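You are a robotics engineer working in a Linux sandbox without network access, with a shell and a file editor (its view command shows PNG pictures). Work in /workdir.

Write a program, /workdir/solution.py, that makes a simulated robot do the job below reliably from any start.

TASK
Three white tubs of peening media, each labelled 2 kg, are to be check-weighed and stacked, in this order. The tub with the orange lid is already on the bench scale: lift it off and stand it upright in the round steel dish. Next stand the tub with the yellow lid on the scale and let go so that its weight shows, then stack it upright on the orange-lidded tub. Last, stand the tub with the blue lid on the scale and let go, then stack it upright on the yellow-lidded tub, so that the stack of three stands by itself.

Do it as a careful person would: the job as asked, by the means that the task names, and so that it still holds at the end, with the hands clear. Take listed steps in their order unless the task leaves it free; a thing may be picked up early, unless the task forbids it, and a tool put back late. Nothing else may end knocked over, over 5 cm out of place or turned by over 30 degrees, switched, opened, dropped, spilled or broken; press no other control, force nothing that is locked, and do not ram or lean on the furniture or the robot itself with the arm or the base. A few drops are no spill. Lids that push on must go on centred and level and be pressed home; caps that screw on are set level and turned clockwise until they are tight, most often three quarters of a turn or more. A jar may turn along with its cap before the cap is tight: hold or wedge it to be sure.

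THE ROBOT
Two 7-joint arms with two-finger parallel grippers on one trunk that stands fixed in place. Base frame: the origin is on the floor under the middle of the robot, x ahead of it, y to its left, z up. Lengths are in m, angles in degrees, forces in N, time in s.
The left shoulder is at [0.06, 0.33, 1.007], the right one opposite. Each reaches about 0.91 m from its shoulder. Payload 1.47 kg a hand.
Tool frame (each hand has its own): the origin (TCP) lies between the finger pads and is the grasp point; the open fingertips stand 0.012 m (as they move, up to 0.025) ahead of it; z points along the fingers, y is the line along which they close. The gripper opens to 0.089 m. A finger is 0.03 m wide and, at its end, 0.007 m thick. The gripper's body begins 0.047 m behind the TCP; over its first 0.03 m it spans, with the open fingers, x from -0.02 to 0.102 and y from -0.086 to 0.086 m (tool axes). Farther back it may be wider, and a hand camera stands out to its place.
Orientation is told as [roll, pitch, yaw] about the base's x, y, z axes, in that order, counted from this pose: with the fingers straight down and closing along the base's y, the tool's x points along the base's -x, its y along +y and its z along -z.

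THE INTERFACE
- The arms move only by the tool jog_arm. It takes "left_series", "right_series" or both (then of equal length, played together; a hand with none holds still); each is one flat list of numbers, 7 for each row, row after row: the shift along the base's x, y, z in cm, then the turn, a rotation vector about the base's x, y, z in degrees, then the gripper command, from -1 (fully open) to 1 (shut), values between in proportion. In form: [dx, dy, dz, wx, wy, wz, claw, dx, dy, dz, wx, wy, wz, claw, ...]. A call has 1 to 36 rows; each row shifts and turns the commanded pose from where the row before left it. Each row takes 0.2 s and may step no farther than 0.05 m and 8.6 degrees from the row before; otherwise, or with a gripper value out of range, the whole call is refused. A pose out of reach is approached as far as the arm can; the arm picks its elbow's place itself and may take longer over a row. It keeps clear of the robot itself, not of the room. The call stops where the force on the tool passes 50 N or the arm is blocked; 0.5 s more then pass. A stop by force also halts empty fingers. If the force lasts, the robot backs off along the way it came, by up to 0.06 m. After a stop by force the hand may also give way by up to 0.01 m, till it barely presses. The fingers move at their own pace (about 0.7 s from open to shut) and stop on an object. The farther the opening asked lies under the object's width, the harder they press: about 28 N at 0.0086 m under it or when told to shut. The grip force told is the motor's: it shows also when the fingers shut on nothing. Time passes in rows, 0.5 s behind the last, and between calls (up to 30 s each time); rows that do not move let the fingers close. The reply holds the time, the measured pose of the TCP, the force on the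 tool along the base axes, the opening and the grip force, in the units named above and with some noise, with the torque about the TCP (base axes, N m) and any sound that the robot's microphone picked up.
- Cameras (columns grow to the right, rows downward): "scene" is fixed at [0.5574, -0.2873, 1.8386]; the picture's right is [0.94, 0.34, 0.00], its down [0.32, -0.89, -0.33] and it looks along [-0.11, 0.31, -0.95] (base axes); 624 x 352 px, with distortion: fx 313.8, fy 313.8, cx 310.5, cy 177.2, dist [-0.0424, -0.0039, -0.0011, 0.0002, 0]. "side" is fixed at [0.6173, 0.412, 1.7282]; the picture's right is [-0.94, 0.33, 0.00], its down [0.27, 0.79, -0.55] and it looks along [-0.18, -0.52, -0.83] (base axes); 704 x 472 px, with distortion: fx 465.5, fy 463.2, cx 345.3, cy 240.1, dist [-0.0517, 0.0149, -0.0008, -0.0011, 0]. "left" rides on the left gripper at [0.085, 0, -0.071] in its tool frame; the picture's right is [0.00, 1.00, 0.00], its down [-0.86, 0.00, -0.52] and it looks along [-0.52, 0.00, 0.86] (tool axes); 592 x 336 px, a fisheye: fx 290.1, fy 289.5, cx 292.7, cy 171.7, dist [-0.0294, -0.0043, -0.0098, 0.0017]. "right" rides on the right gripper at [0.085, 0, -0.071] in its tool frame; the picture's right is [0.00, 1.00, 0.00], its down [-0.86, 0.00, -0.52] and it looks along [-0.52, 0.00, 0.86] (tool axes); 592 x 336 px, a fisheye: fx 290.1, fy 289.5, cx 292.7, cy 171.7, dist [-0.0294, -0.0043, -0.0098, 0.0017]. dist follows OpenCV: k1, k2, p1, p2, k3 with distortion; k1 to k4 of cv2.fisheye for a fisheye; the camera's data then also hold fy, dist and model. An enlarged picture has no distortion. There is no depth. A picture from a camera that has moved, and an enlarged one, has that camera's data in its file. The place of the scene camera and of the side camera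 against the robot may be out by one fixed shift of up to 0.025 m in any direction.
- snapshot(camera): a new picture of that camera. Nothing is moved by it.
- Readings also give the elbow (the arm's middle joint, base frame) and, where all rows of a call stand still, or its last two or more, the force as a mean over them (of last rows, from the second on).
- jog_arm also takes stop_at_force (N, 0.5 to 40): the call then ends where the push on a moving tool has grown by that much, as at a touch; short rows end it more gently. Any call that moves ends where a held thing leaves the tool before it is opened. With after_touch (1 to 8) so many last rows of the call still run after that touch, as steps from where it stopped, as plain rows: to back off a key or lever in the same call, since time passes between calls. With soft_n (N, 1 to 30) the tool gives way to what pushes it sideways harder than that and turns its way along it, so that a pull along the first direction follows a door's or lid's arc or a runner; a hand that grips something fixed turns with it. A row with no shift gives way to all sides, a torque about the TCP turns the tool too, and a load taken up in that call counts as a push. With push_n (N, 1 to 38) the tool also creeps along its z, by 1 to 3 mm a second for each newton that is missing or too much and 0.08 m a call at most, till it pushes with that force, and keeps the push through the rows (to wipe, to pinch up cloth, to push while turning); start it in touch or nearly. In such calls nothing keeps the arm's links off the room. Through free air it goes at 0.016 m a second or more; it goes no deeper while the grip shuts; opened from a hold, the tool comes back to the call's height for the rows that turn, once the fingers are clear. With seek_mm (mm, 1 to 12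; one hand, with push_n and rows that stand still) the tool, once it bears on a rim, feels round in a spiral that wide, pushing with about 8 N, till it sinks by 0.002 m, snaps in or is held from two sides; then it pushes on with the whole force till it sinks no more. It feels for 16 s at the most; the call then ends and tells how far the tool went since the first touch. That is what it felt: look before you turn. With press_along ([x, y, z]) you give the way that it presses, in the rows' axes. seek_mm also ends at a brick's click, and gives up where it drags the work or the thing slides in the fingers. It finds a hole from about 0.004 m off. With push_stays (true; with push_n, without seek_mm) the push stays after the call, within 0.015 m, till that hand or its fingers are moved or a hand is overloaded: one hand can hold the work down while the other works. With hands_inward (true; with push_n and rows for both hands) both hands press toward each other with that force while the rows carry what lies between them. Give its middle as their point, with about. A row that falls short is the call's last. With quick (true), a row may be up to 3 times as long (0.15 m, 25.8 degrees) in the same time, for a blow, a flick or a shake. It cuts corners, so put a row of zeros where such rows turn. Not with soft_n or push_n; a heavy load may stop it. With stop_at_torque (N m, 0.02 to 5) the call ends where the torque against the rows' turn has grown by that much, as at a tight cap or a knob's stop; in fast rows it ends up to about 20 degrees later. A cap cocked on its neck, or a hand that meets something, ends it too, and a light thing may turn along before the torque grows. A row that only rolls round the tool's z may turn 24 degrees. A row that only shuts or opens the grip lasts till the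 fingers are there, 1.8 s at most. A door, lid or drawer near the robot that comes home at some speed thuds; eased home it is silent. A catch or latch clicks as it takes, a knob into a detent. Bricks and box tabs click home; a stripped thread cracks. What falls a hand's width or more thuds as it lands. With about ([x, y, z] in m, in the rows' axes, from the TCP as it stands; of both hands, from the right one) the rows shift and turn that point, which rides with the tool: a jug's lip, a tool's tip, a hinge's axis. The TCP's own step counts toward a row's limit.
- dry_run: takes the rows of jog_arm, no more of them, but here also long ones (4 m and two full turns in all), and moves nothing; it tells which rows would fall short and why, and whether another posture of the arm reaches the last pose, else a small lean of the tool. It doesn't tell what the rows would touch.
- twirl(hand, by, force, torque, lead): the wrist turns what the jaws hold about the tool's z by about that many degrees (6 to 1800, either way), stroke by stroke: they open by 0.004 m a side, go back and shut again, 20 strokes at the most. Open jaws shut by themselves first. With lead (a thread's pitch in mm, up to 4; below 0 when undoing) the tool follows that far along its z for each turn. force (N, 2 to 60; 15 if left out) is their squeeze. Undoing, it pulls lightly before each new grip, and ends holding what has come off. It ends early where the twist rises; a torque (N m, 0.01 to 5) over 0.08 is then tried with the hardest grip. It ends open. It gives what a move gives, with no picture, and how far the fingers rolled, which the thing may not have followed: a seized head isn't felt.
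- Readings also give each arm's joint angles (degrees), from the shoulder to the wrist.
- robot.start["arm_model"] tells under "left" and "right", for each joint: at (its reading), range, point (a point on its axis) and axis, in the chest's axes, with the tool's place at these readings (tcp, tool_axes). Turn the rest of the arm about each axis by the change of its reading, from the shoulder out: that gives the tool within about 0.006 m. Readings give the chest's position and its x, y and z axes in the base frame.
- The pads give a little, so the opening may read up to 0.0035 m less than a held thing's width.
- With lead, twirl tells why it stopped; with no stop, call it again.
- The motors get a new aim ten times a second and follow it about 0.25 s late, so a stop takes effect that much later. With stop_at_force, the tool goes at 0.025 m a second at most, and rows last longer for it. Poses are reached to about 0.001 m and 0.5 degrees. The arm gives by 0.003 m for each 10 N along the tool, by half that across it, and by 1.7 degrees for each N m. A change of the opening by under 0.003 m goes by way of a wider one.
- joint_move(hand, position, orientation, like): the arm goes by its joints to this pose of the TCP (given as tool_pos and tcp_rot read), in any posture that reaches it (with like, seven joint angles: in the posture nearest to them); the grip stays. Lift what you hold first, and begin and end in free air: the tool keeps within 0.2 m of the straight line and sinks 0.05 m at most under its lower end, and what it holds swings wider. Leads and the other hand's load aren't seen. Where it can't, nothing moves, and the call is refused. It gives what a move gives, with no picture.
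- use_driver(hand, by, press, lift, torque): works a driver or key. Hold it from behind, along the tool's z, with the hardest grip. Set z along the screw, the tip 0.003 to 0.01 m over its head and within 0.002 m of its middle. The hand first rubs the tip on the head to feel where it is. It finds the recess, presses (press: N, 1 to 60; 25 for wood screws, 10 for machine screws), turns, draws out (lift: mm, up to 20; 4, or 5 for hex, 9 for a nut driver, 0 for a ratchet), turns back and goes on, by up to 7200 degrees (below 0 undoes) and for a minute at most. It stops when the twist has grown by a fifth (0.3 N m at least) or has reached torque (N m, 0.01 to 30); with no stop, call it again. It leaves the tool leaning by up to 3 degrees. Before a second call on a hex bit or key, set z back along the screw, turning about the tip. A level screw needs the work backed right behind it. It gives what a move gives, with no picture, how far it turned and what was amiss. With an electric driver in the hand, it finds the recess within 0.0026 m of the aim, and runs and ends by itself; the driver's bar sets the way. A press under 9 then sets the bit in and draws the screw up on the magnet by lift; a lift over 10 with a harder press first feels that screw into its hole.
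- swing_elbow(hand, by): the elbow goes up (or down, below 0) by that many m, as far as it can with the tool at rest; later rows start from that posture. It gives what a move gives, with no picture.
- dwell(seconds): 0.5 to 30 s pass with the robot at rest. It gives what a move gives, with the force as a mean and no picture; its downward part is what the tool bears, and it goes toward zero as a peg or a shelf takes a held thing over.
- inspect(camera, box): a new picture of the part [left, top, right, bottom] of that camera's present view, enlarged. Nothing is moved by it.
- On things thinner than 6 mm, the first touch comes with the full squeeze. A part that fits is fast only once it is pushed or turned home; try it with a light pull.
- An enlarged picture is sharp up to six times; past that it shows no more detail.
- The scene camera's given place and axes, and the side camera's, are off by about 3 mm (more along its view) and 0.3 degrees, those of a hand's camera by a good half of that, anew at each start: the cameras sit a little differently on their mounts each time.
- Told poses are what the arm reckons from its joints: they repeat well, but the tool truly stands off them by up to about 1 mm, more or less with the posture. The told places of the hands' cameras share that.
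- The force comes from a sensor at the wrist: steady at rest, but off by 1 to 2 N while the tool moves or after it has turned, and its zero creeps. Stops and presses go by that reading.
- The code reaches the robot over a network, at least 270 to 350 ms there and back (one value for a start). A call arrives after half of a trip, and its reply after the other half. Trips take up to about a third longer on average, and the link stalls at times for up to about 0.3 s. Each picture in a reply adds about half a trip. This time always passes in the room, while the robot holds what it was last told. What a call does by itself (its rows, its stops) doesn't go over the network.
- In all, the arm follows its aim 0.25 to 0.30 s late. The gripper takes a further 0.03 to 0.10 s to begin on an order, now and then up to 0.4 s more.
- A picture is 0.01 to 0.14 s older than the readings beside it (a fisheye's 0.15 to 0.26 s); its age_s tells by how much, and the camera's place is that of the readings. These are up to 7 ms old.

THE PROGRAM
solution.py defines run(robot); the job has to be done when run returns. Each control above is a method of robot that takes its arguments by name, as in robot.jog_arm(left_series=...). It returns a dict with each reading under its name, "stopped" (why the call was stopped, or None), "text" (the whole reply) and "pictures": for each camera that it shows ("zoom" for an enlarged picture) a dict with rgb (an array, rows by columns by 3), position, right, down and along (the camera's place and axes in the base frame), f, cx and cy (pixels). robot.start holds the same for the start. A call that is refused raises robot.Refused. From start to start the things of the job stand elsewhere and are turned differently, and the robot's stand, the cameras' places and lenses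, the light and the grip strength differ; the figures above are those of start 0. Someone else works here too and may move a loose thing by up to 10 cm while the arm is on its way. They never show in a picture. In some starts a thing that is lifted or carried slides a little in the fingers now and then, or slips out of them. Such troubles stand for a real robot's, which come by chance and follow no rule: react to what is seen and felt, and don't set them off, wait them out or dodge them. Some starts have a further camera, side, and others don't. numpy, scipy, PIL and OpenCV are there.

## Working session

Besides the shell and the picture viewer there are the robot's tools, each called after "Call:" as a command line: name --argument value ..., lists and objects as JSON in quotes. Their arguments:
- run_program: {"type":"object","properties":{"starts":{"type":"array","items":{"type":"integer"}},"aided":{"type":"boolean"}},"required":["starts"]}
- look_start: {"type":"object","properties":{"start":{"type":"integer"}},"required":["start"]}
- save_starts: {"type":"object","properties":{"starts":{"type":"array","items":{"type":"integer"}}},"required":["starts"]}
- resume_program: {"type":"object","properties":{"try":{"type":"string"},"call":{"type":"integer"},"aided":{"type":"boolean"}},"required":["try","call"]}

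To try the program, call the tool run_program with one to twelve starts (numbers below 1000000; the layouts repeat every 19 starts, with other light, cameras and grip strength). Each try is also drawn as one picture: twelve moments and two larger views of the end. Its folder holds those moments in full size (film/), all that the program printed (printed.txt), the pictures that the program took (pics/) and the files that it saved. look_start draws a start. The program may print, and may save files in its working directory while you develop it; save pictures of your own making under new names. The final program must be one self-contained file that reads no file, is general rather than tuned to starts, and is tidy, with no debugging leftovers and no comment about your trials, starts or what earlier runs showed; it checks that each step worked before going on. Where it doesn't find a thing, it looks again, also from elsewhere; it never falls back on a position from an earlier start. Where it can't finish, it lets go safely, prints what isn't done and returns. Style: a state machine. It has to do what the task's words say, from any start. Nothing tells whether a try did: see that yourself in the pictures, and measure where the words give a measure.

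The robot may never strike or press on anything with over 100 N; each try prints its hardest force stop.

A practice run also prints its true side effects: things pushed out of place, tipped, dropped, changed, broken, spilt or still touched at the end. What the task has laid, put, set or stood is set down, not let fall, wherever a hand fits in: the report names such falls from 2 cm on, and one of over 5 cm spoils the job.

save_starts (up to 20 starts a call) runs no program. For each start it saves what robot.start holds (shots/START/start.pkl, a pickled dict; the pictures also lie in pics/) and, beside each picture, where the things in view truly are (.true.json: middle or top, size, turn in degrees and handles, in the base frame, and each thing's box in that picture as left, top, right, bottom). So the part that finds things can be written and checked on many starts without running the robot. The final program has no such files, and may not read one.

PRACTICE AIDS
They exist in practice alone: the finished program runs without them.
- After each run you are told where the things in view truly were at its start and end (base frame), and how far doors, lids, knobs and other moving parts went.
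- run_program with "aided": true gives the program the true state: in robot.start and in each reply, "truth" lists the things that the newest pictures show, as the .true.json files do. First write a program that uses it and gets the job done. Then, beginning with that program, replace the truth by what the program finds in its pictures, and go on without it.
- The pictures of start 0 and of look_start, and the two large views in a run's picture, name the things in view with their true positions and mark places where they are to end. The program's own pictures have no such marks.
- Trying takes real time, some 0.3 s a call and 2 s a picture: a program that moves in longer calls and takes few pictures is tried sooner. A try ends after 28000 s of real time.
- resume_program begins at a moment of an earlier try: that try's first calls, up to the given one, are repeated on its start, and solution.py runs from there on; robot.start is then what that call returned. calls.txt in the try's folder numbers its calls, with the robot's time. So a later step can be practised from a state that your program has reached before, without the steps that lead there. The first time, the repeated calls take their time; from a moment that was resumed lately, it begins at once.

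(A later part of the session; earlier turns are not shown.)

```bash
cd /workdir && cat src/a_head.py src/e_job.py
```

```text
"""Check-weigh three 2 kg tubs and stack them in the steel dish.

A tub is heavier than one hand's payload and its body is wider than the gripper opens, so both
hands pinch its lid side by side and share the weight.  The program is a state machine (see Job).
Lengths are in m, angles in degrees and forces in N; places are in the base frame.
"""
from collections import Counter
from contextlib import suppress
from dataclasses import dataclass, field, replace
from itertools import product

import cv2
import numpy as np
from scipy.optimize import least_squares
from scipy.spatial.transform import Rotation
from scipy.special import expit

HANDS = ("left", "right")
UP = np.array([0.0, 0.0, 1.0])
FINGERS_DOWN = np.diag([-1.0, 1.0, -1.0])
OPEN, SHUT = -1.0, 1.0

TUB_HEIGHT = 0.120
TUB_RADIUS = 0.048
TUB_WEIGHT = 20.3
LID_RADIUS = 0.0404
LID_BAND = 0.020
SHOULDER_DEPTH = 0.036   # from this far under the lid's top, a tub has its full width
DISH_RADIUS = 0.074
DISH_HEIGHT = 0.042
DISH_FLOOR = 0.014
SCALE_HEIGHT = 0.018
SCALE_SIZE = np.array([0.218, 0.168])
SCALE_BUTTON = np.array([-0.086, -0.056, 0.002])
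PAYLOAD = 14.4


def unit(azimuth):
    a = np.radians(azimuth)
    return np.array([np.cos(a), np.sin(a), 0.0])


def apart(a, b):
    """Horizontal distance between two places."""
    return float(np.hypot(a[0] - b[0], a[1] - b[1]))


def at_height(place, z):
    return np.array([place[0], place[1], z])


# ---------------------------------------------------------------------------------------------
# The job
# ---------------------------------------------------------------------------------------------

class Scene:
    """What is known of the bench: its height and the middle of each thing's top."""

    HEIGHTS = {"dish": DISH_HEIGHT, "scale": SCALE_HEIGHT}
    MACHINE_BEHIND_SCALE = 0.26

    def __init__(self):
        self.bench = None
        self.places = {}
        self.homes = {}                        # where each thing was first seen
        self.missing = [*LID_HUES, *SHAPES]    # the last place of a missing thing is only kept clear of
        self.fallen = {}                       # the axis of each tub that has fallen over

    def obstacles(self, but=None):
        columns = [column for colour in LID_HUES if colour in self.places and colour != but
                   for column in tub_columns(self.places[colour], self.fallen.get(colour))]
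        if "dish" in self.places:
            columns.append(Column(self.places["dish"], DISH_RADIUS))
        if "scale" in self.places:
            columns.append(Column(self.places["scale"] + [self.MACHINE_BEHIND_SCALE + 50, 0, 2], 50))
        return columns

    def seat(self, support):
        """Where a tub's lid is to be when the tub stands on this support."""
        place = self.places[support]
        if support == "dish":
            return at_height(place, self.bench + DISH_FLOOR + TUB_HEIGHT)
        if support == "scale":
            from_dish = (place - self.places["dish"]) / apart(place, self.places["dish"])
            return at_height(place + 0.015 * from_dish, self.bench + SCALE_HEIGHT + TUB_HEIGHT)
        return place + TUB_HEIGHT * UP

    def stands(self, tub, support, within):
        """Whether a tub is centred on a support, and upright: a lean would raise its lid."""
        lid, seat = self.places[tub], self.seat(support)
        return apart(lid, seat) < within and -0.012 < lid[2] - seat[2] < within / 2

    def covers(self, tub, support):
        lid, reach = self.places[tub], 0.12 if support == "scale" else 0.07
        return apart(lid, self.places[support]) < reach and lid[2] > self.seat(support)[2] - 0.009

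    def covered(self, support):
        return any(self.covers(tub, support) for tub in LID_HUES)

    def beside_dish(self, tub):
        near = apart(self.places[tub], self.places["dish"]) < DISH_RADIUS + TUB_RADIUS + 0.02
        return near and not self.covers(tub, "dish")

    def freer_place(self, tub):
        """Where to slide a tub for more room: to the scale's front if it is on the scale, or else back home."""
        place = self.seat("scale") - [0.035, 0, 0] if self.covers(tub, "scale") else self.homes[tub] - [0.02, 0, 0]
        return at_height(place, self.places[tub][2])

    def grounds(self, place, within, but):
        """The heights of what lies under a round patch."""
        scale, dish = self.places["scale"], self.places["dish"]
        things = self.obstacles(but) + [Column(scale + SCALE_BUTTON, 0.015)]
        heights = set()
        for point in (place + share * within * unit(a) for share in (0.5, 1.0) for a in range(0, 360, 30)):
            tops = [thing.top[2] for thing in things if apart(point, thing.top) < thing.radius]
            if apart(point, dish) < DISH_RADIUS - 0.012 and len(tops) == 1:
                tops = [self.bench + DISH_FLOOR]
            heights.add(max([self.bench + SCALE_HEIGHT * np.all(np.abs(point - scale)[:2] < SCALE_SIZE / 2), *tops]))
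        return heights

    def way_up(self, tub):
        """The path for a pinch on a fallen tub's lid that tips it upright over the edge of its foot.

        On the way the foot is dragged along, if need be, to where the tub has level ground to stand on.
        """
        lid, axis = self.places[tub], self.fallen[tub]
        ahead, pinch = at_height(axis, 0.0) / np.hypot(*axis[:2]), lid - PINCH_DEPTH * axis
        edge = lid - TUB_HEIGHT * axis + TUB_RADIUS * np.cross(np.cross(UP, ahead), axis)
        ground = min(self.grounds(edge, 0.015, tub), key=lambda height: abs(height - edge[2]))
        arm = complex(-TUB_RADIUS, TUB_HEIGHT - PINCH_DEPTH)
        first = np.arcsin(np.clip((pinch[2] - ground) / abs(arm), -1, 1))
        edge = goal = at_height(pinch - abs(arm) * np.cos(first) * ahead, ground)
        for drag in np.arange(0.0, 0.14, 0.01):
            middle = edge + (drag - TUB_RADIUS) * ahead
            level = max(self.grounds(middle, TUB_RADIUS + 0.005, tub))
            if level <= ground and self.grounds(middle, 0.025, tub) == {level}:
                goal = at_height(edge + drag * ahead, level)
                break
        return [edge + min(k / 5, 1) * (goal - edge) + abs(arm) * (np.cos(angle) * ahead + np.sin(angle) * UP)
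                for k, angle in enumerate(np.linspace(first, np.angle(arm), 11))]

    def spot(self, views, name):
        """A thing's place as seen from afar, for which its height must be known or rounded to a tier."""
        if name in SHAPES:
            return find_shape(views, name, self.bench + self.HEIGHTS[name], self.places.get(name))
        if name in self.missing:
            lid = find_lid(views, name)
            tier = 1 if lid is None else max(round((lid[2] - self.bench) / TUB_HEIGHT), 1)
            return find_lid(views, name, self.bench + DISH_FLOOR + tier * TUB_HEIGHT, least=0.52)
        return find_lid(views, name, self.places[name][2], least=0.52)

    def survey(self, views):
        """Add the things that are missing."""
        if self.bench is None:
            lid = find_lid(views, "orange")
            if lid is None:
                return
            self.bench = lid[2] - TUB_HEIGHT - SCALE_HEIGHT
        for name in list(self.missing):
            place = self.spot(views, name)
            if place is None and name in LID_HUES and name in self.places:
                place, axis = find_tipped(views, name)
                if axis[2] < 0.7:
                    self.fallen[name] = axis
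            if place is not None:
                self.places[name] = place
                self.homes.setdefault(name, place)
                self.missing.remove(name)

    def watch(self, views, but):
        """Take note of the other tubs that have been moved."""
        for colour in LID_HUES:
            if colour != but and not self.covered(colour):
                lid = self.spot(views, colour)
                if lid is not None and 0.015 < apart(lid, self.places[colour]) < 0.2:
                    self.move(colour, lid)

    def move(self, name, place):
        """A stacked tub found elsewhere at its old height has taken along what it stood on."""
        old = self.places[name]
        if name in LID_HUES and abs(place[2] - old[2]) < 0.008:
            place = at_height(place, old[2])
            for other, under in self.places.items():
                if other != "scale" and under[2] < old[2] and apart(under, old) < 0.03:
                    self.places[other] = under + place - old
        self.places[name] = place


class GiveUp(Exception):
    """The job cannot be finished; the text says why."""


class Job:
    """The state machine.  Each state is a method that returns the next state, or None at the end.

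    begin -> search -> next_step -> check_goal -> approach -> grip -> lift -> carry -> lower -> release -> verify
    A step that fails in any state comes back to next_step and is begun anew from fresh pictures.
    """

    STEPS = (("orange", "dish"), ("yellow", "scale"), ("yellow", "orange"), ("blue", "scale"), ("blue", "yellow"))
    MOST_TRIES = 10
    VIEWPOINTS = ((0.48, 0.0, 1.22), (0.50, -0.16, 1.22), (0.50, 0.16, 1.22), (0.55, -0.08, 1.27), (0.55, 0.08, 1.27),
                  (0.44, -0.28, 1.22), (0.44, 0.28, 1.22))
    REST = Stance(np.array([0.40, 0.0, 1.27]), np.array([100.0, -100.0]), np.array([45.0, 45.0]), 0.08)
    PARKED = replace(REST, spread=0.25)
    UNWINDING = REST.at([0.55, 0.0, 1.3])

    def __init__(self, robot):
        self.robot = robot
        self.hands = Hands(robot, self.REST.at(self.VIEWPOINTS[0]))
        self.planner = Planner(robot.start)
        self.scene = Scene()
        self.done = 0              # how many of the steps are done
        self.tries = Counter()     # how often each has been begun
        self.misses = Counter()    # how often its tub has been set down badly
        self.tub = self.support = None
        self.way = []              # the stances in which the tub is carried
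        self.reached = 0           # the index of the last stance that it has reached
        self.halts = 0             # how often its way has been broken off
        self.returning = False     # the way now leads back to where it was picked up
        self.doubted = set()       # the steps whose support has looked moved during a carry
        self.set_down = False      # the tub was lowered onto its support before it was let go

    def run(self):
        state = self.begin
        try:
            while state:
                state = state()
            print("Done: the tubs are weighed and stand stacked in the dish.")
        except (GiveUp, self.robot.Refused) as reason:
            self.let_go_safely()
            left = [f"stand the {tub}-lidded tub on the {support}{'-lidded tub' * (support in LID_HUES)}"
                    for tub, support in self.STEPS[min(self.done, len(self.STEPS) - 1):]]
            print(f"Stopped: {reason}. Not done: {'; '.join(left)}.")

    # Helpers

    def look(self):
        return [View(self.robot.snapshot(camera=hand)["pictures"][hand]) for hand in HANDS]

    def go(self, stance):
        """Move the empty hands, keeping clear of all that is known.  Before a long way, unwind the arms in free air."""
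        hands = self.hands

        def travel(end):
            return hands.follow(self.planner.transit(hands.stance, end, self.scene.obstacles())[1:], 0.15)

        def may_unwind(at):
            return any(map(hands.wound_up, HANDS)) and all(top[2] < at[2] - 0.09 for top in self.scene.places.values())

        if hands.stance.distance(stance) > 0.06 and may_unwind(self.UNWINDING.centre):
            travel(self.UNWINDING)
            if may_unwind(hands.centre()):
                hands.unwind(self.UNWINDING)
        return travel(stance)

    def go_over(self, centre, spread=HOVER_SPREAD):
        return self.go(self.planner.view(centre, spread, self.scene.obstacles()))

    def plan(self):
        self.way, room = self.planner.carry(self.scene.places[self.tub], self.scene.seat(self.support),
                                            self.scene.obstacles(but=self.tub), self.scene.bench)
        return room > 0

    def lose(self, name):
        """Search for a thing that is not where it was, beginning over that place."""
        self.scene.missing.append(name)
        self.scene.fallen.pop(name, None)
        return lambda: self.search(first=[at_height(self.scene.places[name] - [0.02, 0, 0], self.scene.bench + 0.3)])

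    def let_go_safely(self):
        if self.hands.gripping().any():
            self.feel_down(self.scene.bench + TUB_HEIGHT)
        self.hands.open()
        self.hands.follow([self.hands.stance.hover()], 0.06)
        self.go(self.REST)

    def feel_down(self, height):
        """Lower the tub, to a little under this height at most.  Returns whether something took its weight."""
        hands = self.hands
        for _ in range(60):
            hands.withdraw_empty()
            share, above = hands.loads().sum() / TUB_WEIGHT, hands.centre()[2] - height
            if share < 0.22 or above < -0.01:
                break
            if share > 0.8 and above > 0.004:
                hands.follow([hands.stance.shifted(-above * UP)], 0.025, stop_at_force=6)
            else:
                hands.follow([hands.stance.shifted(-(0.0025 if share > 0.6 else 0.0017) * UP)], 0.025)
        return hands.gripping().any() and hands.loads().sum() < 0.22 * TUB_WEIGHT

    def move_alone(self, path, attitudes):
        """Pinch the lid with one hand and take it along a path on which the ground bears much of the tub's weight."""
        hands = self.hands
        i, way, room = self.planner.single(path, attitudes, self.PARKED, self.scene.obstacles(but=self.tub))
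        if room < -0.01:
            raise GiveUp(f"no hand can get at the {self.tub}-lidded tub")
        if self.go(self.PARKED) and self.go(way[0]) and hands.follow([way[1]], 0.025, stop_at_force=6):
            hands.shut([i])
            if hands.gripping().any() and hands.follow(way[2:-1], 0.025, stop_at_force=25):
                self.scene.places[self.tub] = path[-1] + PINCH_DEPTH * UP
                self.scene.fallen.pop(self.tub, None)
        hands.open()
        hands.follow([hands.stance.shifted(HOVER_RISE * UP)], 0.05)
        self.go(self.PARKED)

    def goal_moved(self, views):
        """Whether the support is seen elsewhere.  Once it has been measured anew, that measure counts."""
        if self.done in self.doubted:
            return False
        place = self.scene.spot(views, self.support)
        limit = 0.03 if self.support == "scale" else 0.012
        if place is not None and apart(place, self.scene.places[self.support]) > limit:
            self.doubted.add(self.done)
        return self.done in self.doubted

    # States

    def begin(self):
        """Turn the hands from how they stand into their first stance."""
        self.hands.hold()
        return self.search

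    def search(self, first=()):
        for centre in (*first, *self.VIEWPOINTS):
            height = max([centre[2]] + [top[2] + 0.1 for top in self.scene.places.values()])
            self.go_over(at_height(centre, height), spread=0.06)
            self.scene.survey(self.look())
            if not self.scene.missing:
                return self.next_step
        names = [f"{name}-lidded tub" if name in LID_HUES else name for name in self.scene.missing]
        raise GiveUp("I see no " + " and no ".join(names))

    def next_step(self):
        """Take up the first step that is not done.  A tub that has fallen against the dish is first stood clear."""
        for index, (tub, support) in enumerate(self.STEPS[:self.done]):
            if support != "scale" and not self.scene.stands(tub, support, 0.025):
                self.done = index
                break
        self.tries[self.done] += 1
        if self.tries[self.done] > self.MOST_TRIES:
            raise GiveUp("a step has failed too often")
        if self.scene.fallen:
            self.tub = next(iter(self.scene.fallen))
            return self.stand_up
        if self.done == len(self.STEPS):
            return self.finish
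        self.tub, self.support = self.STEPS[self.done]
        self.set_down = False
        if self.support == "dish" and self.scene.beside_dish(self.tub):
            self.support = "scale"
        return self.approach if self.scene.covered(self.support) else self.check_goal

    def check_goal(self):
        """Measure the support from straight above, while the hands are empty."""
        scene, support = self.scene, self.support
        if self.plan():
            self.go(self.way[-1].hover())
        else:
            self.go_over(scene.seat(support) + HOVER_RISE * UP)
        views = self.look()
        scene.watch(views, but=support)
        place = find_lid(views, support) if support in LID_HUES else scene.spot(views, support)
        if place is None:
            return self.lose(support)
        moved = np.linalg.norm(place - scene.places[support]) > 0.015
        scene.move(support, place)
        return self.next_step if moved else self.approach

    def approach(self):
        """Hover over the tub and measure it, until the hands are right over it."""
        scene = self.scene
        for _ in range(4):
            has_room = self.plan()
            if has_room:
                self.go(self.way[0].hover())
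            else:
                self.go_over(scene.places[self.tub] + HOVER_RISE * UP)
            views = self.look()
            scene.watch(views, but=self.tub)
            lid = find_lid(views, self.tub)
            if lid is None:
                lid, axis = find_tipped(views, self.tub)
                if lid is None or axis[2] < 0.7:
                    return self.lose(self.tub)
            correction = lid - scene.places[self.tub]
            scene.places[self.tub] = lid
            if np.linalg.norm(correction) < 0.005:
                break
        else:
            return self.next_step
        if not has_room:
            return self.make_room
        if self.done == 0 and apart(lid, scene.places["scale"]) < 0.04:
            scene.bench = lid[2] - TUB_HEIGHT - SCALE_HEIGHT
        self.way[:2] = [stance.shifted(correction) for stance in self.way[:2]]
        return self.grip

    def make_room(self):
        """Slide a tub that two hands cannot get at to a freer place.

        The hand pulls nearly along the line on which its fingers close, so that the tub cannot pivot between them.
        """
        lid, goal = self.scene.places[self.tub], self.scene.freer_place(self.tub)
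        if apart(lid, goal) < 0.015:
            raise GiveUp(f"the hands have no room to carry the {self.tub}-lidded tub")
        path = [place + (rise - PINCH_DEPTH) * UP for place, rise in ((lid, 0), (lid, 0.006), (goal, 0.006), (goal, 0))]
        azimuths = [a for a in range(0, 360, 10) if abs(unit(a) @ (goal - lid)) < 0.45 * apart(lid, goal)]
        self.move_alone(path, product(azimuths, (30, 45, 15, 0)))
        return self.next_step

    def stand_up(self):
        """Measure a fallen tub from above, and tip it upright while its lid pivots between the fingers."""
        scene = self.scene
        self.go_over(scene.places[self.tub] + 0.15 * UP, spread=0.08)
        lid, axis = find_tipped(self.look(), self.tub)
        if axis[2] < 0.7:
            scene.places[self.tub], scene.fallen[self.tub] = lid, axis
            azimuth = np.degrees(np.arctan2(axis[1], axis[0]))
            attitudes = [(azimuth, tilt) for tilt in (30, 22, 38, 15)] + [(azimuth + 180, -tilt) for tilt in (15, 30, 0)]
            self.move_alone(scene.way_up(self.tub), attitudes)
        return self.lose(self.tub)

    def grip(self):
        """Shut on the lid.  If the fingers feel that they are too deep or off its middle, shift and shut again."""
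        hands = self.hands
        if not (hands.follow([self.way[0].hover()], 0.05) and hands.follow([self.way[0]], 0.025, stop_at_force=6)):
            return self.release
        lid = find_lid(self.look(), self.tub, self.way[0].centre[2], least=0.45)
        if lid is None or apart(lid, hands.centre()) > 0.005:
            return self.release
        hands.shut()
        for _ in range(2):
            if hands.too_deep().any():
                self.way = [replace(stance, aside=stance.aside + np.outer(hands.too_deep(), UP)) for stance in self.way]
            elif hands.gripping().all() and 0.0015 < np.linalg.norm(hands.off_middle()) < 0.007:
                self.way[:2] = [stance.shifted(hands.off_middle()) for stance in self.way[:2]]
            else:
                break
            hands.open()
            hands.follow([self.way[0]], 0.025, stop_at_force=6)
            hands.shut()
        return self.lift if np.all(np.abs(hands.gaps() - 0.0775) < 0.006) else self.release

    def lift(self):
        """Take the tub's weight, half in each hand."""
        hands = self.hands
        self.reached, self.halts, self.returning = 0, 0, False
        for rise in (0.01, 0.02, 0.03):
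            hands.follow([self.way[0].shifted(rise * UP)], 0.015)
            hands.share_load()
            if hands.slipping():
                break
            if hands.loads().sum() > 0.8 * TUB_WEIGHT:
                return self.carry
        return self.put_back

    def carry(self):
        """Go on by one stretch, then check the hold and, when it comes into view, the support."""
        hands, way, last = self.hands, self.way, len(self.way) - 2
        lookout = max([0] + [k for k in range(last) if apart(way[k].centre, way[-1].centre) > 0.11])
        end = min(self.reached + 3, lookout if self.reached < lookout else last)
        arrived = hands.follow(way[self.reached + 1:end + 1], 0.08)
        self.reached = end if arrived else min(range(self.reached, end), key=lambda k: (
            way[k].distance(hands.stance) + hands.stance.distance(way[k + 1]) - way[k].distance(way[k + 1])))
        one_handed = hands.withdraw_empty()
        if not hands.gripping().any():
            return self.release
        if one_handed and self.reached > last / 2:
            return self.go_on
        if one_handed or not arrived:
            return self.turn_back
        if hands.loads().sum() < 0.7 * TUB_WEIGHT:
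            return self.go_on
        hands.share_load()
        if not (self.returning or self.halts):
            if (hands.slipping() and end <= last / 2) or (end == lookout and self.goal_moved(self.look())):
                return self.turn_back
        return self.lower if end == last else self.carry

    def turn_back(self):
        """Head for where the tub was picked up."""
        if not self.returning:
            self.way, self.reached, self.returning = self.way[::-1], len(self.way) - 2 - self.reached, True
        return self.go_on

    def go_on(self):
        """Take up the rest of the way, a little higher, since the tub may have sunk or caught on something."""
        here = self.hands.stance
        rest = [replace(s.shifted(0.012 * UP), aside=here.aside) for s in (here, *self.way[self.reached + 1:])]
        self.way, self.reached = [here] + rest, 0
        self.halts += 1
        return self.carry if self.halts <= 3 else self.put_back

    def lower(self):
        """Centre the tub's foot over its support, as it now hangs in the fingers, and stand it there."""
        if self.returning:
            return self.put_back
        hands, seat = self.hands, self.scene.seat(self.support)
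        views = self.look()
        if self.goal_moved(views):
            return self.turn_back
        lid = find_lid(views, self.tub)
        lid = hands.centre() if lid is None else lid
        lean = (hands.hang() - lid) @ hands.stance.line()
        foot = lid + lean * min(abs(lean) / 0.004, 2) * hands.stance.line()
        seat = seat - (foot - hands.centre())
        hands.follow([hands.stance.shifted(at_height(seat - hands.centre(), 0.0))], 0.025)
        self.set_down = self.feel_down(seat[2]) and hands.centre()[2] < seat[2] + 0.01
        return self.release if self.set_down or not hands.gripping().any() else self.turn_back

    def put_back(self):
        self.feel_down(self.scene.bench + TUB_HEIGHT)
        return self.release

    def release(self):
        self.scene.places[self.tub] = self.hands.centre()
        self.hands.open()
        self.hands.follow([self.hands.stance.hover()], 0.05)
        return self.verify

    def verify(self):
        """Let the weight show, and look where the tub has come to stand."""
        if self.set_down and self.support == "scale":
            self.hands.wait(2.0)
        lid = find_lid(self.look(), self.tub)
        if lid is None:
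            return self.lose(self.tub)
        self.scene.places[self.tub] = lid
        if self.set_down and self.support == self.STEPS[self.done][1]:
            within = 0.02 if self.support == "scale" else min(0.008 + 0.003 * self.misses[self.done], 0.014)
            if self.scene.stands(self.tub, self.support, within):
                self.done += 1
            else:
                self.misses[self.done] += 1
        return self.next_step

    def finish(self):
        """Draw the hands back and see that the stack still stands, unless a search has just shown that."""
        top = self.scene.places["blue"]
        self.go_over(top + [-0.15, 0.0, 0.08], spread=0.08)
        if self.tries[self.done] == 1:
            lid = self.scene.spot(self.look(), "blue")
            if lid is None or apart(lid, top) > 0.015:
                return self.lose("blue")
        return None


def run(robot):
    Job(robot).run()
```

```bash
cd /workdir && cat src/c_plan.py src/d_hands.py
```

```text
# ---------------------------------------------------------------------------------------------
# Planning: how the two hands stand about a lid, and which ways are free and in reach
# ---------------------------------------------------------------------------------------------

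PAD_CORNER = np.array([0.015, 0.0, 0.016])  # the pads' leading corner, in the tool frame
PAD_BACK = 0.0025                           # it bears this far short of the lid's diameter
PAD_DEPTH = 0.016                           # and at most this far under the lid's top
PINCH_DEPTH = 0.010                         # a hand that works alone has its TCP this far under it
HOVER_RISE, HOVER_SPREAD = 0.055, 0.025     # where the hands wait over a lid
CLEARANCE = 0.030                           # under a carried tub: the arms sag, and it may slide in the fingers


def box_points(x, y, z):
    axes = [np.linspace(lo, hi, int(np.ceil((hi - lo) / 0.018)) + 1) for lo, hi in (x, y, z)]
    return np.array([p for p in product(*axes) if any(v in (a[0], a[-1]) for v, a in zip(p, axes))])


def hand_outline():
    """Points on the outside of an open hand, its camera and its wrist, in the tool frame."""
    parts = [box_points((-0.056, -0.03), (-0.016, 0.016), (-0.116, -0.077)),
             box_points((0.05, 0.102), (-0.017, 0.017), (-0.098, -0.047))]
    for side in (-1, 1):
        parts.append(box_points((-0.015, 0.015), sorted((side * 0.044, side * 0.055)), (-0.035, 0.012)))
        parts.append(box_points((-0.012, 0.012), sorted((side * 0.05, side * 0.068)), (-0.045, -0.022)))
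        parts.append(box_points((-0.007, 0.007), sorted((side * 0.07, side * 0.087)), (-0.075, -0.045)))
    for back in np.linspace(0.047, 0.15, 7):
        half = np.interp(back, (0.047, 0.15), (0.023, 0.038))
        parts.append([(x, y, -back) for x in (-half, half) for y in np.linspace(-0.045, 0.045, 7)])
        parts.append([(x, y, -back) for x in (-0.018, 0, 0.018) for y in (-0.053, 0.053)])
    for back in np.arange(0.165, 0.30, 0.02):
        parts.append([0.043 * unit(a) - back * UP for a in range(0, 360, 30)])
    return np.vstack(parts)


def hand_pose(azimuth, tilt, spread):
    """The TCP, counted from the middle of a lid's top, and the tool's axes."""
    out, tilt = unit(azimuth), np.radians(tilt)
    z = -out * np.sin(tilt) - UP * np.cos(tilt)
    x = UP * np.sin(tilt) - out * np.cos(tilt)
    axes = np.column_stack([x, np.cross(z, x), z])
    depth = min(PAD_DEPTH, SHOULDER_DEPTH - 2 * PAD_CORNER[0] * np.sin(tilt))
    return (PAD_BACK + spread) * out - depth * UP - axes @ PAD_CORNER, axes


@dataclass(frozen=True)
class Stance:
    """Both hands about one point, the middle of a lid's top.

    Each hand lies toward its azimuth from that point, tilted from the vertical, with its camera
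    on top and its fingers closing level.  spread draws the hands apart from where they grip, and
    aside takes a hand that has no part in the work out of the way.
    """
    centre: np.ndarray
    azimuth: np.ndarray
    tilt: np.ndarray
    spread: float = 0.0
    aside: np.ndarray = field(default_factory=lambda: np.zeros((2, 3)))

    def pose(self, i):
        tcp, axes = hand_pose(self.azimuth[i], self.tilt[i], self.spread)
        return self.centre + self.aside[i] + tcp, axes

    def line(self):
        """The level direction from the right hand to the left one."""
        return unit(self.azimuth.mean() + 90)

    def at(self, centre):
        return replace(self, centre=np.array(centre, float))

    def shifted(self, by):
        return self.at(self.centre + by)

    def hover(self):
        return replace(self, centre=self.centre + HOVER_RISE * UP, spread=HOVER_SPREAD)

    def toward(self, other, share):
        return Stance(*(a + (b - a) * share for a, b in zip(vars(self).values(), vars(other).values())))

    def distance(self, other):
        """About how far the hands travel from here to there."""
        turn = np.hypot(other.azimuth - self.azimuth, other.tilt - self.tilt).max()
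        shift = np.linalg.norm(other.centre + other.aside - self.centre - self.aside, axis=1).max()
        return shift + abs(other.spread - self.spread) + 0.004 * turn


def in_steps(way, step):
    """The way through these stances, divided into steps that are at most so long."""
    return way[:1] + [a.toward(b, share) for a, b in zip(way, way[1:])
                      for share in np.linspace(0, 1, 1 + int(np.ceil(a.distance(b) / step)))[1:]]


@dataclass(frozen=True)
class Column:
    """An upright round obstacle."""
    top: np.ndarray
    radius: float

    def distance(self, points):
        out = np.hypot(points[..., 0] - self.top[0], points[..., 1] - self.top[1]) - self.radius
        over = points[..., 2] - self.top[2]
        return np.where((out > 0) & (over > 0), np.hypot(out, over), np.maximum(out, over))


def tub_columns(lid, axis=None):
    """The space that a tub takes up: standing or, with an axis given, fallen over."""
    if axis is None:
        return [Column(lid, LID_RADIUS), Column(lid - 0.028 * UP, TUB_RADIUS)]
    return [Column(lid - depth * axis + TUB_RADIUS * UP, TUB_RADIUS + 0.005) for depth in (0.03, 0.06, 0.09)]


class Planner:
    """Rates stances by their room to spare: distance to the obstacles, reach left in the arms, bend in the wrists."""

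    HEADINGS = np.arange(45, 151, 5)   # the left hand's azimuths; the right hand's are their negatives
    TILTS = np.arange(30, 56, 5)
    MOST_SKEW = 20                     # how far the hands may be from facing each other
    SKEW_COST = 1.5                    # with skew they grip off the lid's diameter, where it may squeeze out
    LEAST_FAN = 90                     # with a smaller sum of tilts, their cameras would
    AMPLE = 0.03

    def __init__(self, start):
        self.outline = hand_outline()
        self.arms = []
        for hand in HANDS:
            model = start["arm_model"][hand]
            point, tcp = np.array(model["point"]), np.array(model["tcp"])
            along = np.array(model["tool_axes"][2])
            behind, fore = (tcp - point[5]) @ along, point[5] - point[3]
            self.arms.append(dict(
                shoulder=np.array(start["chest position"]) + point[1],
                upper=np.linalg.norm(point[3] - point[1]), fore=np.linalg.norm(fore),
                crank=np.arccos(abs(fore @ model["axis"][4]) / np.linalg.norm(fore)),
                behind=behind, offset=np.linalg.norm(tcp - point[5] - behind * along)))
        self.grid = []
        for sign in (1, -1):
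            poses = [hand_pose(sign * a, t, 0.0) for a, t in product(self.HEADINGS, self.TILTS)]
            outward = np.repeat([unit(sign * a) for a in self.HEADINGS], len(self.TILTS), axis=0)
            self.grid.append((np.array([p[0] for p in poses]), np.array([p[1] for p in poses]), outward))

    @staticmethod
    def bend(arm, knuckle, along):
        """The angle between the tool and the forearm, with the elbow up.  A straight wrist may flip over."""
        span = np.linalg.norm(knuckle - arm["shoulder"], axis=1, keepdims=True)
        out = (knuckle - arm["shoulder"]) / span
        over = (UP - out * out[:, 2:]) / np.sqrt(1 - out[:, 2:] ** 2)
        cosine = (span ** 2 + arm["fore"] ** 2 - arm["upper"] ** 2) / (2 * span * arm["fore"])
        dip = np.arccos(np.clip(cosine, -1, 1)) + arm["crank"]
        return np.degrees(np.arccos(np.sum(along * (out * np.cos(dip) - over * np.sin(dip)), axis=1).clip(-1, 1)))

    def hand_room(self, i, tcp, axes, obstacles):
        """The room of hand i at each of these poses."""
        arm, along = self.arms[i], axes[:, :, 2]
        knuckle = tcp - arm["behind"] * along
        inward = arm["shoulder"] - knuckle
        inward -= np.sum(inward * along, axis=1, keepdims=True) * along
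        wrist = knuckle + arm["offset"] * inward / np.linalg.norm(inward, axis=1, keepdims=True)
        reach = arm["upper"] + arm["fore"] - 0.008 - np.linalg.norm(wrist - arm["shoulder"], axis=1)
        room = np.minimum(reach, np.interp(self.bend(arm, knuckle, along), (12, 38), (0.002, self.AMPLE)))
        points = tcp[:, None] + self.outline @ axes.transpose(0, 2, 1)
        for obstacle in obstacles:
            room = np.minimum.reduce([room, obstacle.distance(points).min(axis=1), obstacle.distance(wrist) - 0.05])
        return room

    def rooms(self, way, obstacles):
        """The room at short steps along the way through these stances."""
        stances = in_steps(way, 0.015)
        return np.minimum(*(self.hand_room(i, *map(np.array, zip(*(s.pose(i) for s in stances))), obstacles)
                            for i in (0, 1)))

    def strain(self, room):
        return (np.maximum(self.AMPLE - room, 0) / 0.01) ** 3

    def grips(self):
        """Each way to hold a lid: the skew between the hands in heading steps, their tilts' indices, a cost."""
        steps = self.MOST_SKEW // 5
        for skew, (l, left), (r, right) in product(range(-steps, steps + 1), *[list(enumerate(self.TILTS))] * 2):
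            if left + right >= self.LEAST_FAN:
                yield skew, l, r, 0.1 * skew ** 2 + 0.008 * (left - right) ** 2 + (max(left, right) > 50)

    def stance(self, centre, heading, grip, spread=0.0):
        """Hands that do not quite face each other stand further apart, or their fingers would meet on one side."""
        left, skew = self.HEADINGS[heading], 5.0 * grip[0]
        return Stance(np.array(centre, float), np.array([left, left - 180 - skew]),
                      self.TILTS[list(grip[1:3])].astype(float), max(spread, 0.0004 * (abs(skew) - 5)))

    def strains(self, centre, spread, grips, obstacles):
        """The strain of each grip at each heading, at one place."""
        rooms = [self.hand_room(i, centre + tcp + spread * outward, axes, obstacles).reshape(len(self.HEADINGS), -1)
                 for i, (tcp, axes, outward) in enumerate(self.grid)]
        skew, left, right = np.array([grip[:3] for grip in grips]).T[:, :, None]
        heading = np.arange(len(self.HEADINGS))[None]
        facing = (180 - 2 * self.HEADINGS[0]) // 5 - heading + skew
        known = (facing >= 0) & (facing < len(self.HEADINGS))
        room = np.minimum(rooms[0][heading, left], rooms[1][np.where(known, facing, 0), right])
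        return self.strain(np.where(known, room, -1.0))

    def view(self, centre, spread, obstacles):
        """The easiest stance for looking: about this point or, for want of room, before and above it."""
        grips = list(self.grips())
        for back in np.arange(0, 0.25, 0.03):
            point = centre + back * np.array([-1.0, -centre[1], 0.8])
            cost = self.strains(point, spread, grips, obstacles) + np.array([grip[3] for grip in grips])[:, None]
            if cost.min() < self.strain(0.005):
                break
        grip, heading = np.unravel_index(np.argmin(cost + 1e-3 * (self.HEADINGS - 95) ** 2), cost.shape)
        return self.stance(point, heading, grips[grip], spread)

    @staticmethod
    def routes(source, goal, obstacles, bench):
        """Lines for the lid to follow from source to goal: straight, or bowed toward the robot or round a thing."""
        def height(a, b):
            line = np.linspace(a, b, 40)[:, :2]
            under = [o.top[2] for o in obstacles
                     if np.hypot(*(line - o.top[:2]).T).min() < o.radius + TUB_RADIUS + 0.01]
            return max([bench + SCALE_HEIGHT] + under) + TUB_HEIGHT + CLEARANCE

        bows = [[], [source - [0.04, 0, 0]], [source - [0.04, 0, 0], goal - [0.04, 0, 0]]]
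        across = np.cross(goal - source, UP) * np.sign(goal[1] - source[1])
        for o in obstacles:
            if (o.top[1] - source[1]) * (o.top[1] - goal[1]) < 0 and apart(o.top, goal) > 0.05:
                radius = (o.radius + TUB_RADIUS + 0.012) / np.cos(np.radians(15))
                arc = [o.top + radius * unit(a * np.sign(source[1] - goal[1])) for a in range(105, 256, 30)]
                bows.append([p for p in arc if (p - source) @ across < 0 and (p - source)[1] * (p - goal)[1] < 0])
        for bow in bows:
            corners = [source, *bow, goal]
            legs = [height(a, b) for a, b in zip(corners, corners[1:])]
            heights = np.maximum([source[2] + CLEARANCE, *legs], [*legs, goal[2] + CLEARANCE])
            corners = [source] + [at_height(c, z) for c, z in zip(corners, heights)] + [goal]
            line = [source]
            for a, b in zip(corners, corners[1:]):
                line += list(np.linspace(a, b, 1 + int(np.ceil(np.linalg.norm(b - a) / 0.075)))[1:])
            yield line

    def carry(self, source, goal, obstacles, bench):
        """The best stances in which to take a lid from source to goal, and their least room."""
        grips = list(self.grips())
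        turning = 0.03 * (np.arange(len(self.HEADINGS))[None] - np.arange(len(self.HEADINGS))[:, None]) ** 2
        turning += 0.1 * (turning > 0)
        hovers = [self.strains(end + HOVER_RISE * UP, HOVER_SPREAD, grips, obstacles) for end in (source, goal)]
        best = None
        grip_costs = np.array([grip[3] + self.SKEW_COST * max(abs(grip[0]) - 1, 0) ** 2 for grip in grips])
        for line in self.routes(source, goal, obstacles, bench):
            cost = hovers[0] + grip_costs[:, None]
            came_from = []
            for k, centre in enumerate(line):
                straight = k in (0, 1, len(line) - 1)
                options = cost[:, None, :] + (np.where(turning > 0, np.inf, 0) if straight else turning)
                came_from.append(options.argmin(axis=2))
                cost = options.min(axis=2) + self.strains(centre, 0.0, grips, obstacles)
            cost = cost + hovers[1]
            grip, heading = np.unravel_index(np.argmin(cost), cost.shape)
            effort = cost[grip, heading] + sum(np.linalg.norm(b - a) * (5 + 200 * (a[2] - bench - TUB_HEIGHT))
                                               for a, b in zip(line, line[1:]))
            way = []
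            for centre, earlier in zip(line[::-1], came_from[::-1]):
                way.insert(0, self.stance(centre, heading, grips[grip]))
                heading = earlier[grip, heading]
            if best is None or effort < best[0]:
                best = effort, way
        way = best[1]
        return way, self.rooms([way[0].hover(), *way, way[-1].hover()], obstacles).min()

    def single(self, path, attitudes, parked, obstacles):
        """The hand that can best take its TCP along a path alone, the stances for that, and their least room.

        attitudes are the azimuths and tilts that will do.  The other hand stays parked.
        """
        options = []
        for (i, side), (azimuth, tilt) in product(enumerate((1, -1)), attitudes):
            heading, works = (side * azimuth + 90) % 360 - 90, np.arange(2) == i
            if -10 <= heading <= 190:
                stance = replace(parked, azimuth=np.where(works, side * heading, parked.azimuth),
                                 tilt=np.where(works, tilt, parked.tilt))
                way = [replace(stance, aside=np.outer(works, point - stance.pose(i)[0]))
                       for point in (path[0] + 1.5 * HOVER_RISE * UP, *path, path[-1] + HOVER_RISE * UP)]
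                room = self.rooms(way, obstacles).min()
                options.append((self.strain(room) - 10 * side * path[0][1] + 0.01 * abs(heading - 90), i, way, room))
        return min(options, key=lambda option: option[0])[1:]

    def transit(self, here, there, obstacles):
        """A way for the empty hands from one stance to another."""
        ways = [[here, there]]
        for rise, back in product((0.0, 0.04, 0.08, 0.14), (0.0, 0.05, 0.1, 0.16)):
            height = max(here.centre[2], there.centre[2]) + rise
            first, second = (s.at(at_height(s.centre, height) - [back, 0, 0]) for s in (here, there))
            ways += [[here, first, second, there], [here, first, first.at(second.centre), second, there]]
        return min(ways, key=lambda way: np.sum(self.strain(self.rooms(way, obstacles)) + 0.15))


# ---------------------------------------------------------------------------------------------
# Moving: both hands together, along a line of stances
# ---------------------------------------------------------------------------------------------

class Hands:
    """Turns stances into rows of jog_arm, and keeps the newest readings."""

    ROW_TIME = 0.2
    MOST_ROWS = 36
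    EASY_POSTURE = [25, 0, -15, 85, 45, 88, -72]

    def __init__(self, robot, stance):
        self.robot = robot
        self.reading = robot.start
        self.claws = np.full(2, OPEN)
        self.stance = stance           # the stance last commanded
        self.aim = self.poses()        # the poses from which the next rows count
        self.trim = 0.0                # the left hand is held this much higher, the right one lower
        self.zero = np.zeros((2, 3))   # what the force sensors read with no load

    def poses(self):
        return [(np.array(self.reading[f"{hand}_tool_pos"]),
                 Rotation.from_euler("xyz", self.reading[f"{hand}_tcp_rot"], degrees=True).as_matrix() @ FINGERS_DOWN)
                for hand in HANDS]

    def offsets(self, stance):
        """How far each hand is measured to be from its place in a stance."""
        return np.array([pose[0] - stance.pose(i)[0] for i, pose in enumerate(self.poses())])

    def centre(self):
        """Where the centre of the stance is measured to be."""
        return self.stance.centre + self.offsets(self.stance)[self.working()].mean(axis=0)

    def forces(self):
        return np.array([self.reading.get(f"{hand}_mean force", self.reading[f"{hand}_contact_force"])
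                         for hand in HANDS]) - self.zero

    def loads(self):
        """The weight that each hand bears."""
        return -self.forces()[:, 2]

    def gaps(self):
        return np.array([self.reading[f"{hand}_finger_gap"] for hand in HANDS])

    def gripping(self):
        """Which of the hands are shut on a lid."""
        return (self.claws == SHUT) & (self.gaps() > 0.055)

    def working(self):
        """The hands whose places count: those that grip, if any do."""
        return self.gripping() | ~self.gripping().any()

    def slipping(self):
        """Whether a hand has slid far toward the lid's edge, where the lid is narrower."""
        return self.gaps().min() < 0.069

    def off_middle(self):
        """Where the lid's middle lies from the centre: toward the hand that holds it where it is wider."""
        left, right = self.gaps()
        return 0.66 * (left - right) * self.stance.line()

    def too_deep(self):
        """How much higher each hand should be, if it has shut on the tub's shoulder, which is wider than the lid."""
        return (self.gaps() > 0.0815) * (self.gaps() - 0.078)

    def hang(self):
        """The place over which the tub's middle hangs: toward the pads of the hand that bears more."""
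        left, right = self.loads()
        share = np.clip((left - right) / TUB_WEIGHT, -1, 1)
        return self.centre() + 1.25 * (PAD_BACK + self.stance.spread) * share * self.stance.line()

    def wound_up(self, hand):
        """Whether this arm's shoulder has twisted far toward its limits, or its wrist has flipped over."""
        angles = self.reading[f"{hand}_joint angles"]
        return abs(angles[0]) + abs(angles[2]) > 175 or angles[5] < 0

    def tare(self):
        self.zero = self.forces() + self.zero

    def targets(self, stance):
        return [(stance.pose(i)[0] + sign * self.trim * UP, stance.pose(i)[1]) for i, sign in enumerate((1, -1))]

    def rows(self, before, after):
        """The rows of both hands from one pair of poses to the next."""
        steps = np.array([[100 * (q - p), Rotation.from_matrix(s @ r.T).as_rotvec(degrees=True)]
                          for (p, r), (q, s) in zip(before, after)])
        count = 1 + int(np.max(np.linalg.norm(steps, axis=2) / [3.5, 8.0]))
        return [np.column_stack([steps.reshape(2, 6) / count, self.claws])] * count

    def send(self, stances, **options):
        """Go through these stances, a row for each.  Returns whether the hands got to the last."""
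        line = [self.aim] + [self.targets(stance) for stance in stances]
        rows = np.array([row for pair in zip(line, line[1:]) for row in self.rows(*pair)])
        for first in range(0, len(rows), self.MOST_ROWS):
            left, right = rows[first:first + self.MOST_ROWS].transpose(1, 0, 2).reshape(2, -1).tolist()
            self.reading = self.robot.jog_arm(left_series=left, right_series=right, **options)
            if self.reading["stopped"]:
                break
        misses = np.array([np.linalg.norm(pose[0] - target[0]) for pose, target in zip(self.poses(), line[-1])])
        miss = misses[self.working()].max()
        if self.reading["stopped"] or miss > 0.015:
            self.note_stop([self.stance, *stances])
            return False
        unloaded = np.all(self.claws == OPEN) and np.abs(self.forces()).max() < 4
        self.stance, self.aim = stances[-1], self.poses() if unloaded and miss > 0.0015 else line[-1]
        return True

    def note_stop(self, way):
        """Work out where on this way the hands were left: a touch leaves their aim on its line."""
        self.stance = min(in_steps(way, 0.001), key=lambda stance: np.sum(self.offsets(stance) ** 2))
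        if "row's line" in (self.reading["stopped"] or ""):
            self.aim = self.targets(self.stance)
        else:
            stance = self.stance.at(self.centre())
            self.stance = replace(stance, aside=stance.aside + self.offsets(stance))
            self.aim, self.trim = self.poses(), 0.0

    def follow(self, way, speed, **options):
        """Go through these stances, starting and ending gently.  Returns whether the hands arrived."""
        way = [self.stance, *way]
        marks = np.cumsum([0.0] + [a.distance(b) + 1e-9 for a, b in zip(way, way[1:])])
        calls = int(np.ceil(marks[-1] / (speed * self.ROW_TIME * (self.MOST_ROWS - 7))))
        for start, end in zip(np.arange(calls) * marks[-1] / calls, np.arange(1, calls + 1) * marks[-1] / calls):
            count = 2 + int(np.ceil((end - start) / (speed * self.ROW_TIME)))
            pace = np.minimum(np.minimum(np.arange(1, count + 1), np.arange(count, 0, -1)), 3)
            stances = []
            for mark in start + (end - start) * np.cumsum(pace) / pace.sum():
                k = min(np.searchsorted(marks, mark, side="right") - 1, len(way) - 2)
                stances.append(way[k].toward(way[k + 1], (mark - marks[k]) / (marks[k + 1] - marks[k])))
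            if not self.send(stances + stances[-1:] * 3, **options):
                return False
        return True

    def hold(self, rows=4):
        self.send([self.stance] * rows)

    def wait(self, seconds):
        self.reading = self.robot.dwell(seconds=seconds)

    def unwind(self, stance):
        """Take the arms into this stance by their joints, in an easy posture."""
        for hand in sorted(HANDS, key=self.wound_up):
            position, axes = stance.pose(HANDS.index(hand))
            orientation = Rotation.from_matrix(axes @ FINGERS_DOWN).as_euler("xyz", degrees=True)
            with suppress(self.robot.Refused):
                self.reading = self.robot.joint_move(hand=hand, position=position.tolist(),
                                                     orientation=orientation.tolist(), like=self.EASY_POSTURE)
        self.stance = stance
        self.stance, self.aim = stance.at(self.centre()), self.poses()

    def shut(self, which=(0, 1)):
        self.tare()
        self.claws[list(which)] = SHUT
        self.hold(6)

    def open(self, which=(0, 1)):
        self.claws[list(which)] = OPEN
        for _ in range(3):
            if self.gaps()[list(which)].min() < 0.087:
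                self.hold(5)
        self.trim = 0.0

    def share_load(self):
        """Lower a hand that bears too much, and raise the other."""
        for _ in range(3):
            left, right = self.loads()
            if self.gripping().all() and not self.slipping() and max(left, right) > 0.9 * PAYLOAD:
                self.trim = np.clip(self.trim - np.clip(0.00025 * (left - right), -0.004, 0.004), -0.009, 0.009)
                self.hold()

    def withdraw_empty(self):
        """Take away a hand that has all but lost the lid while the other holds it.  Returns whether there is one."""
        gaps = self.gaps()
        empty = ~self.gripping() | (gaps < gaps.max() - 0.012)
        if np.any(self.claws == OPEN) or empty.sum() != 1:
            return False
        i = int(np.argmax(empty))
        self.open([i])
        away = self.stance.hover().pose(i)[0] - self.stance.pose(i)[0]
        self.follow([replace(self.stance, aside=self.stance.aside + np.outer(empty, away))], 0.08)
        return True
```

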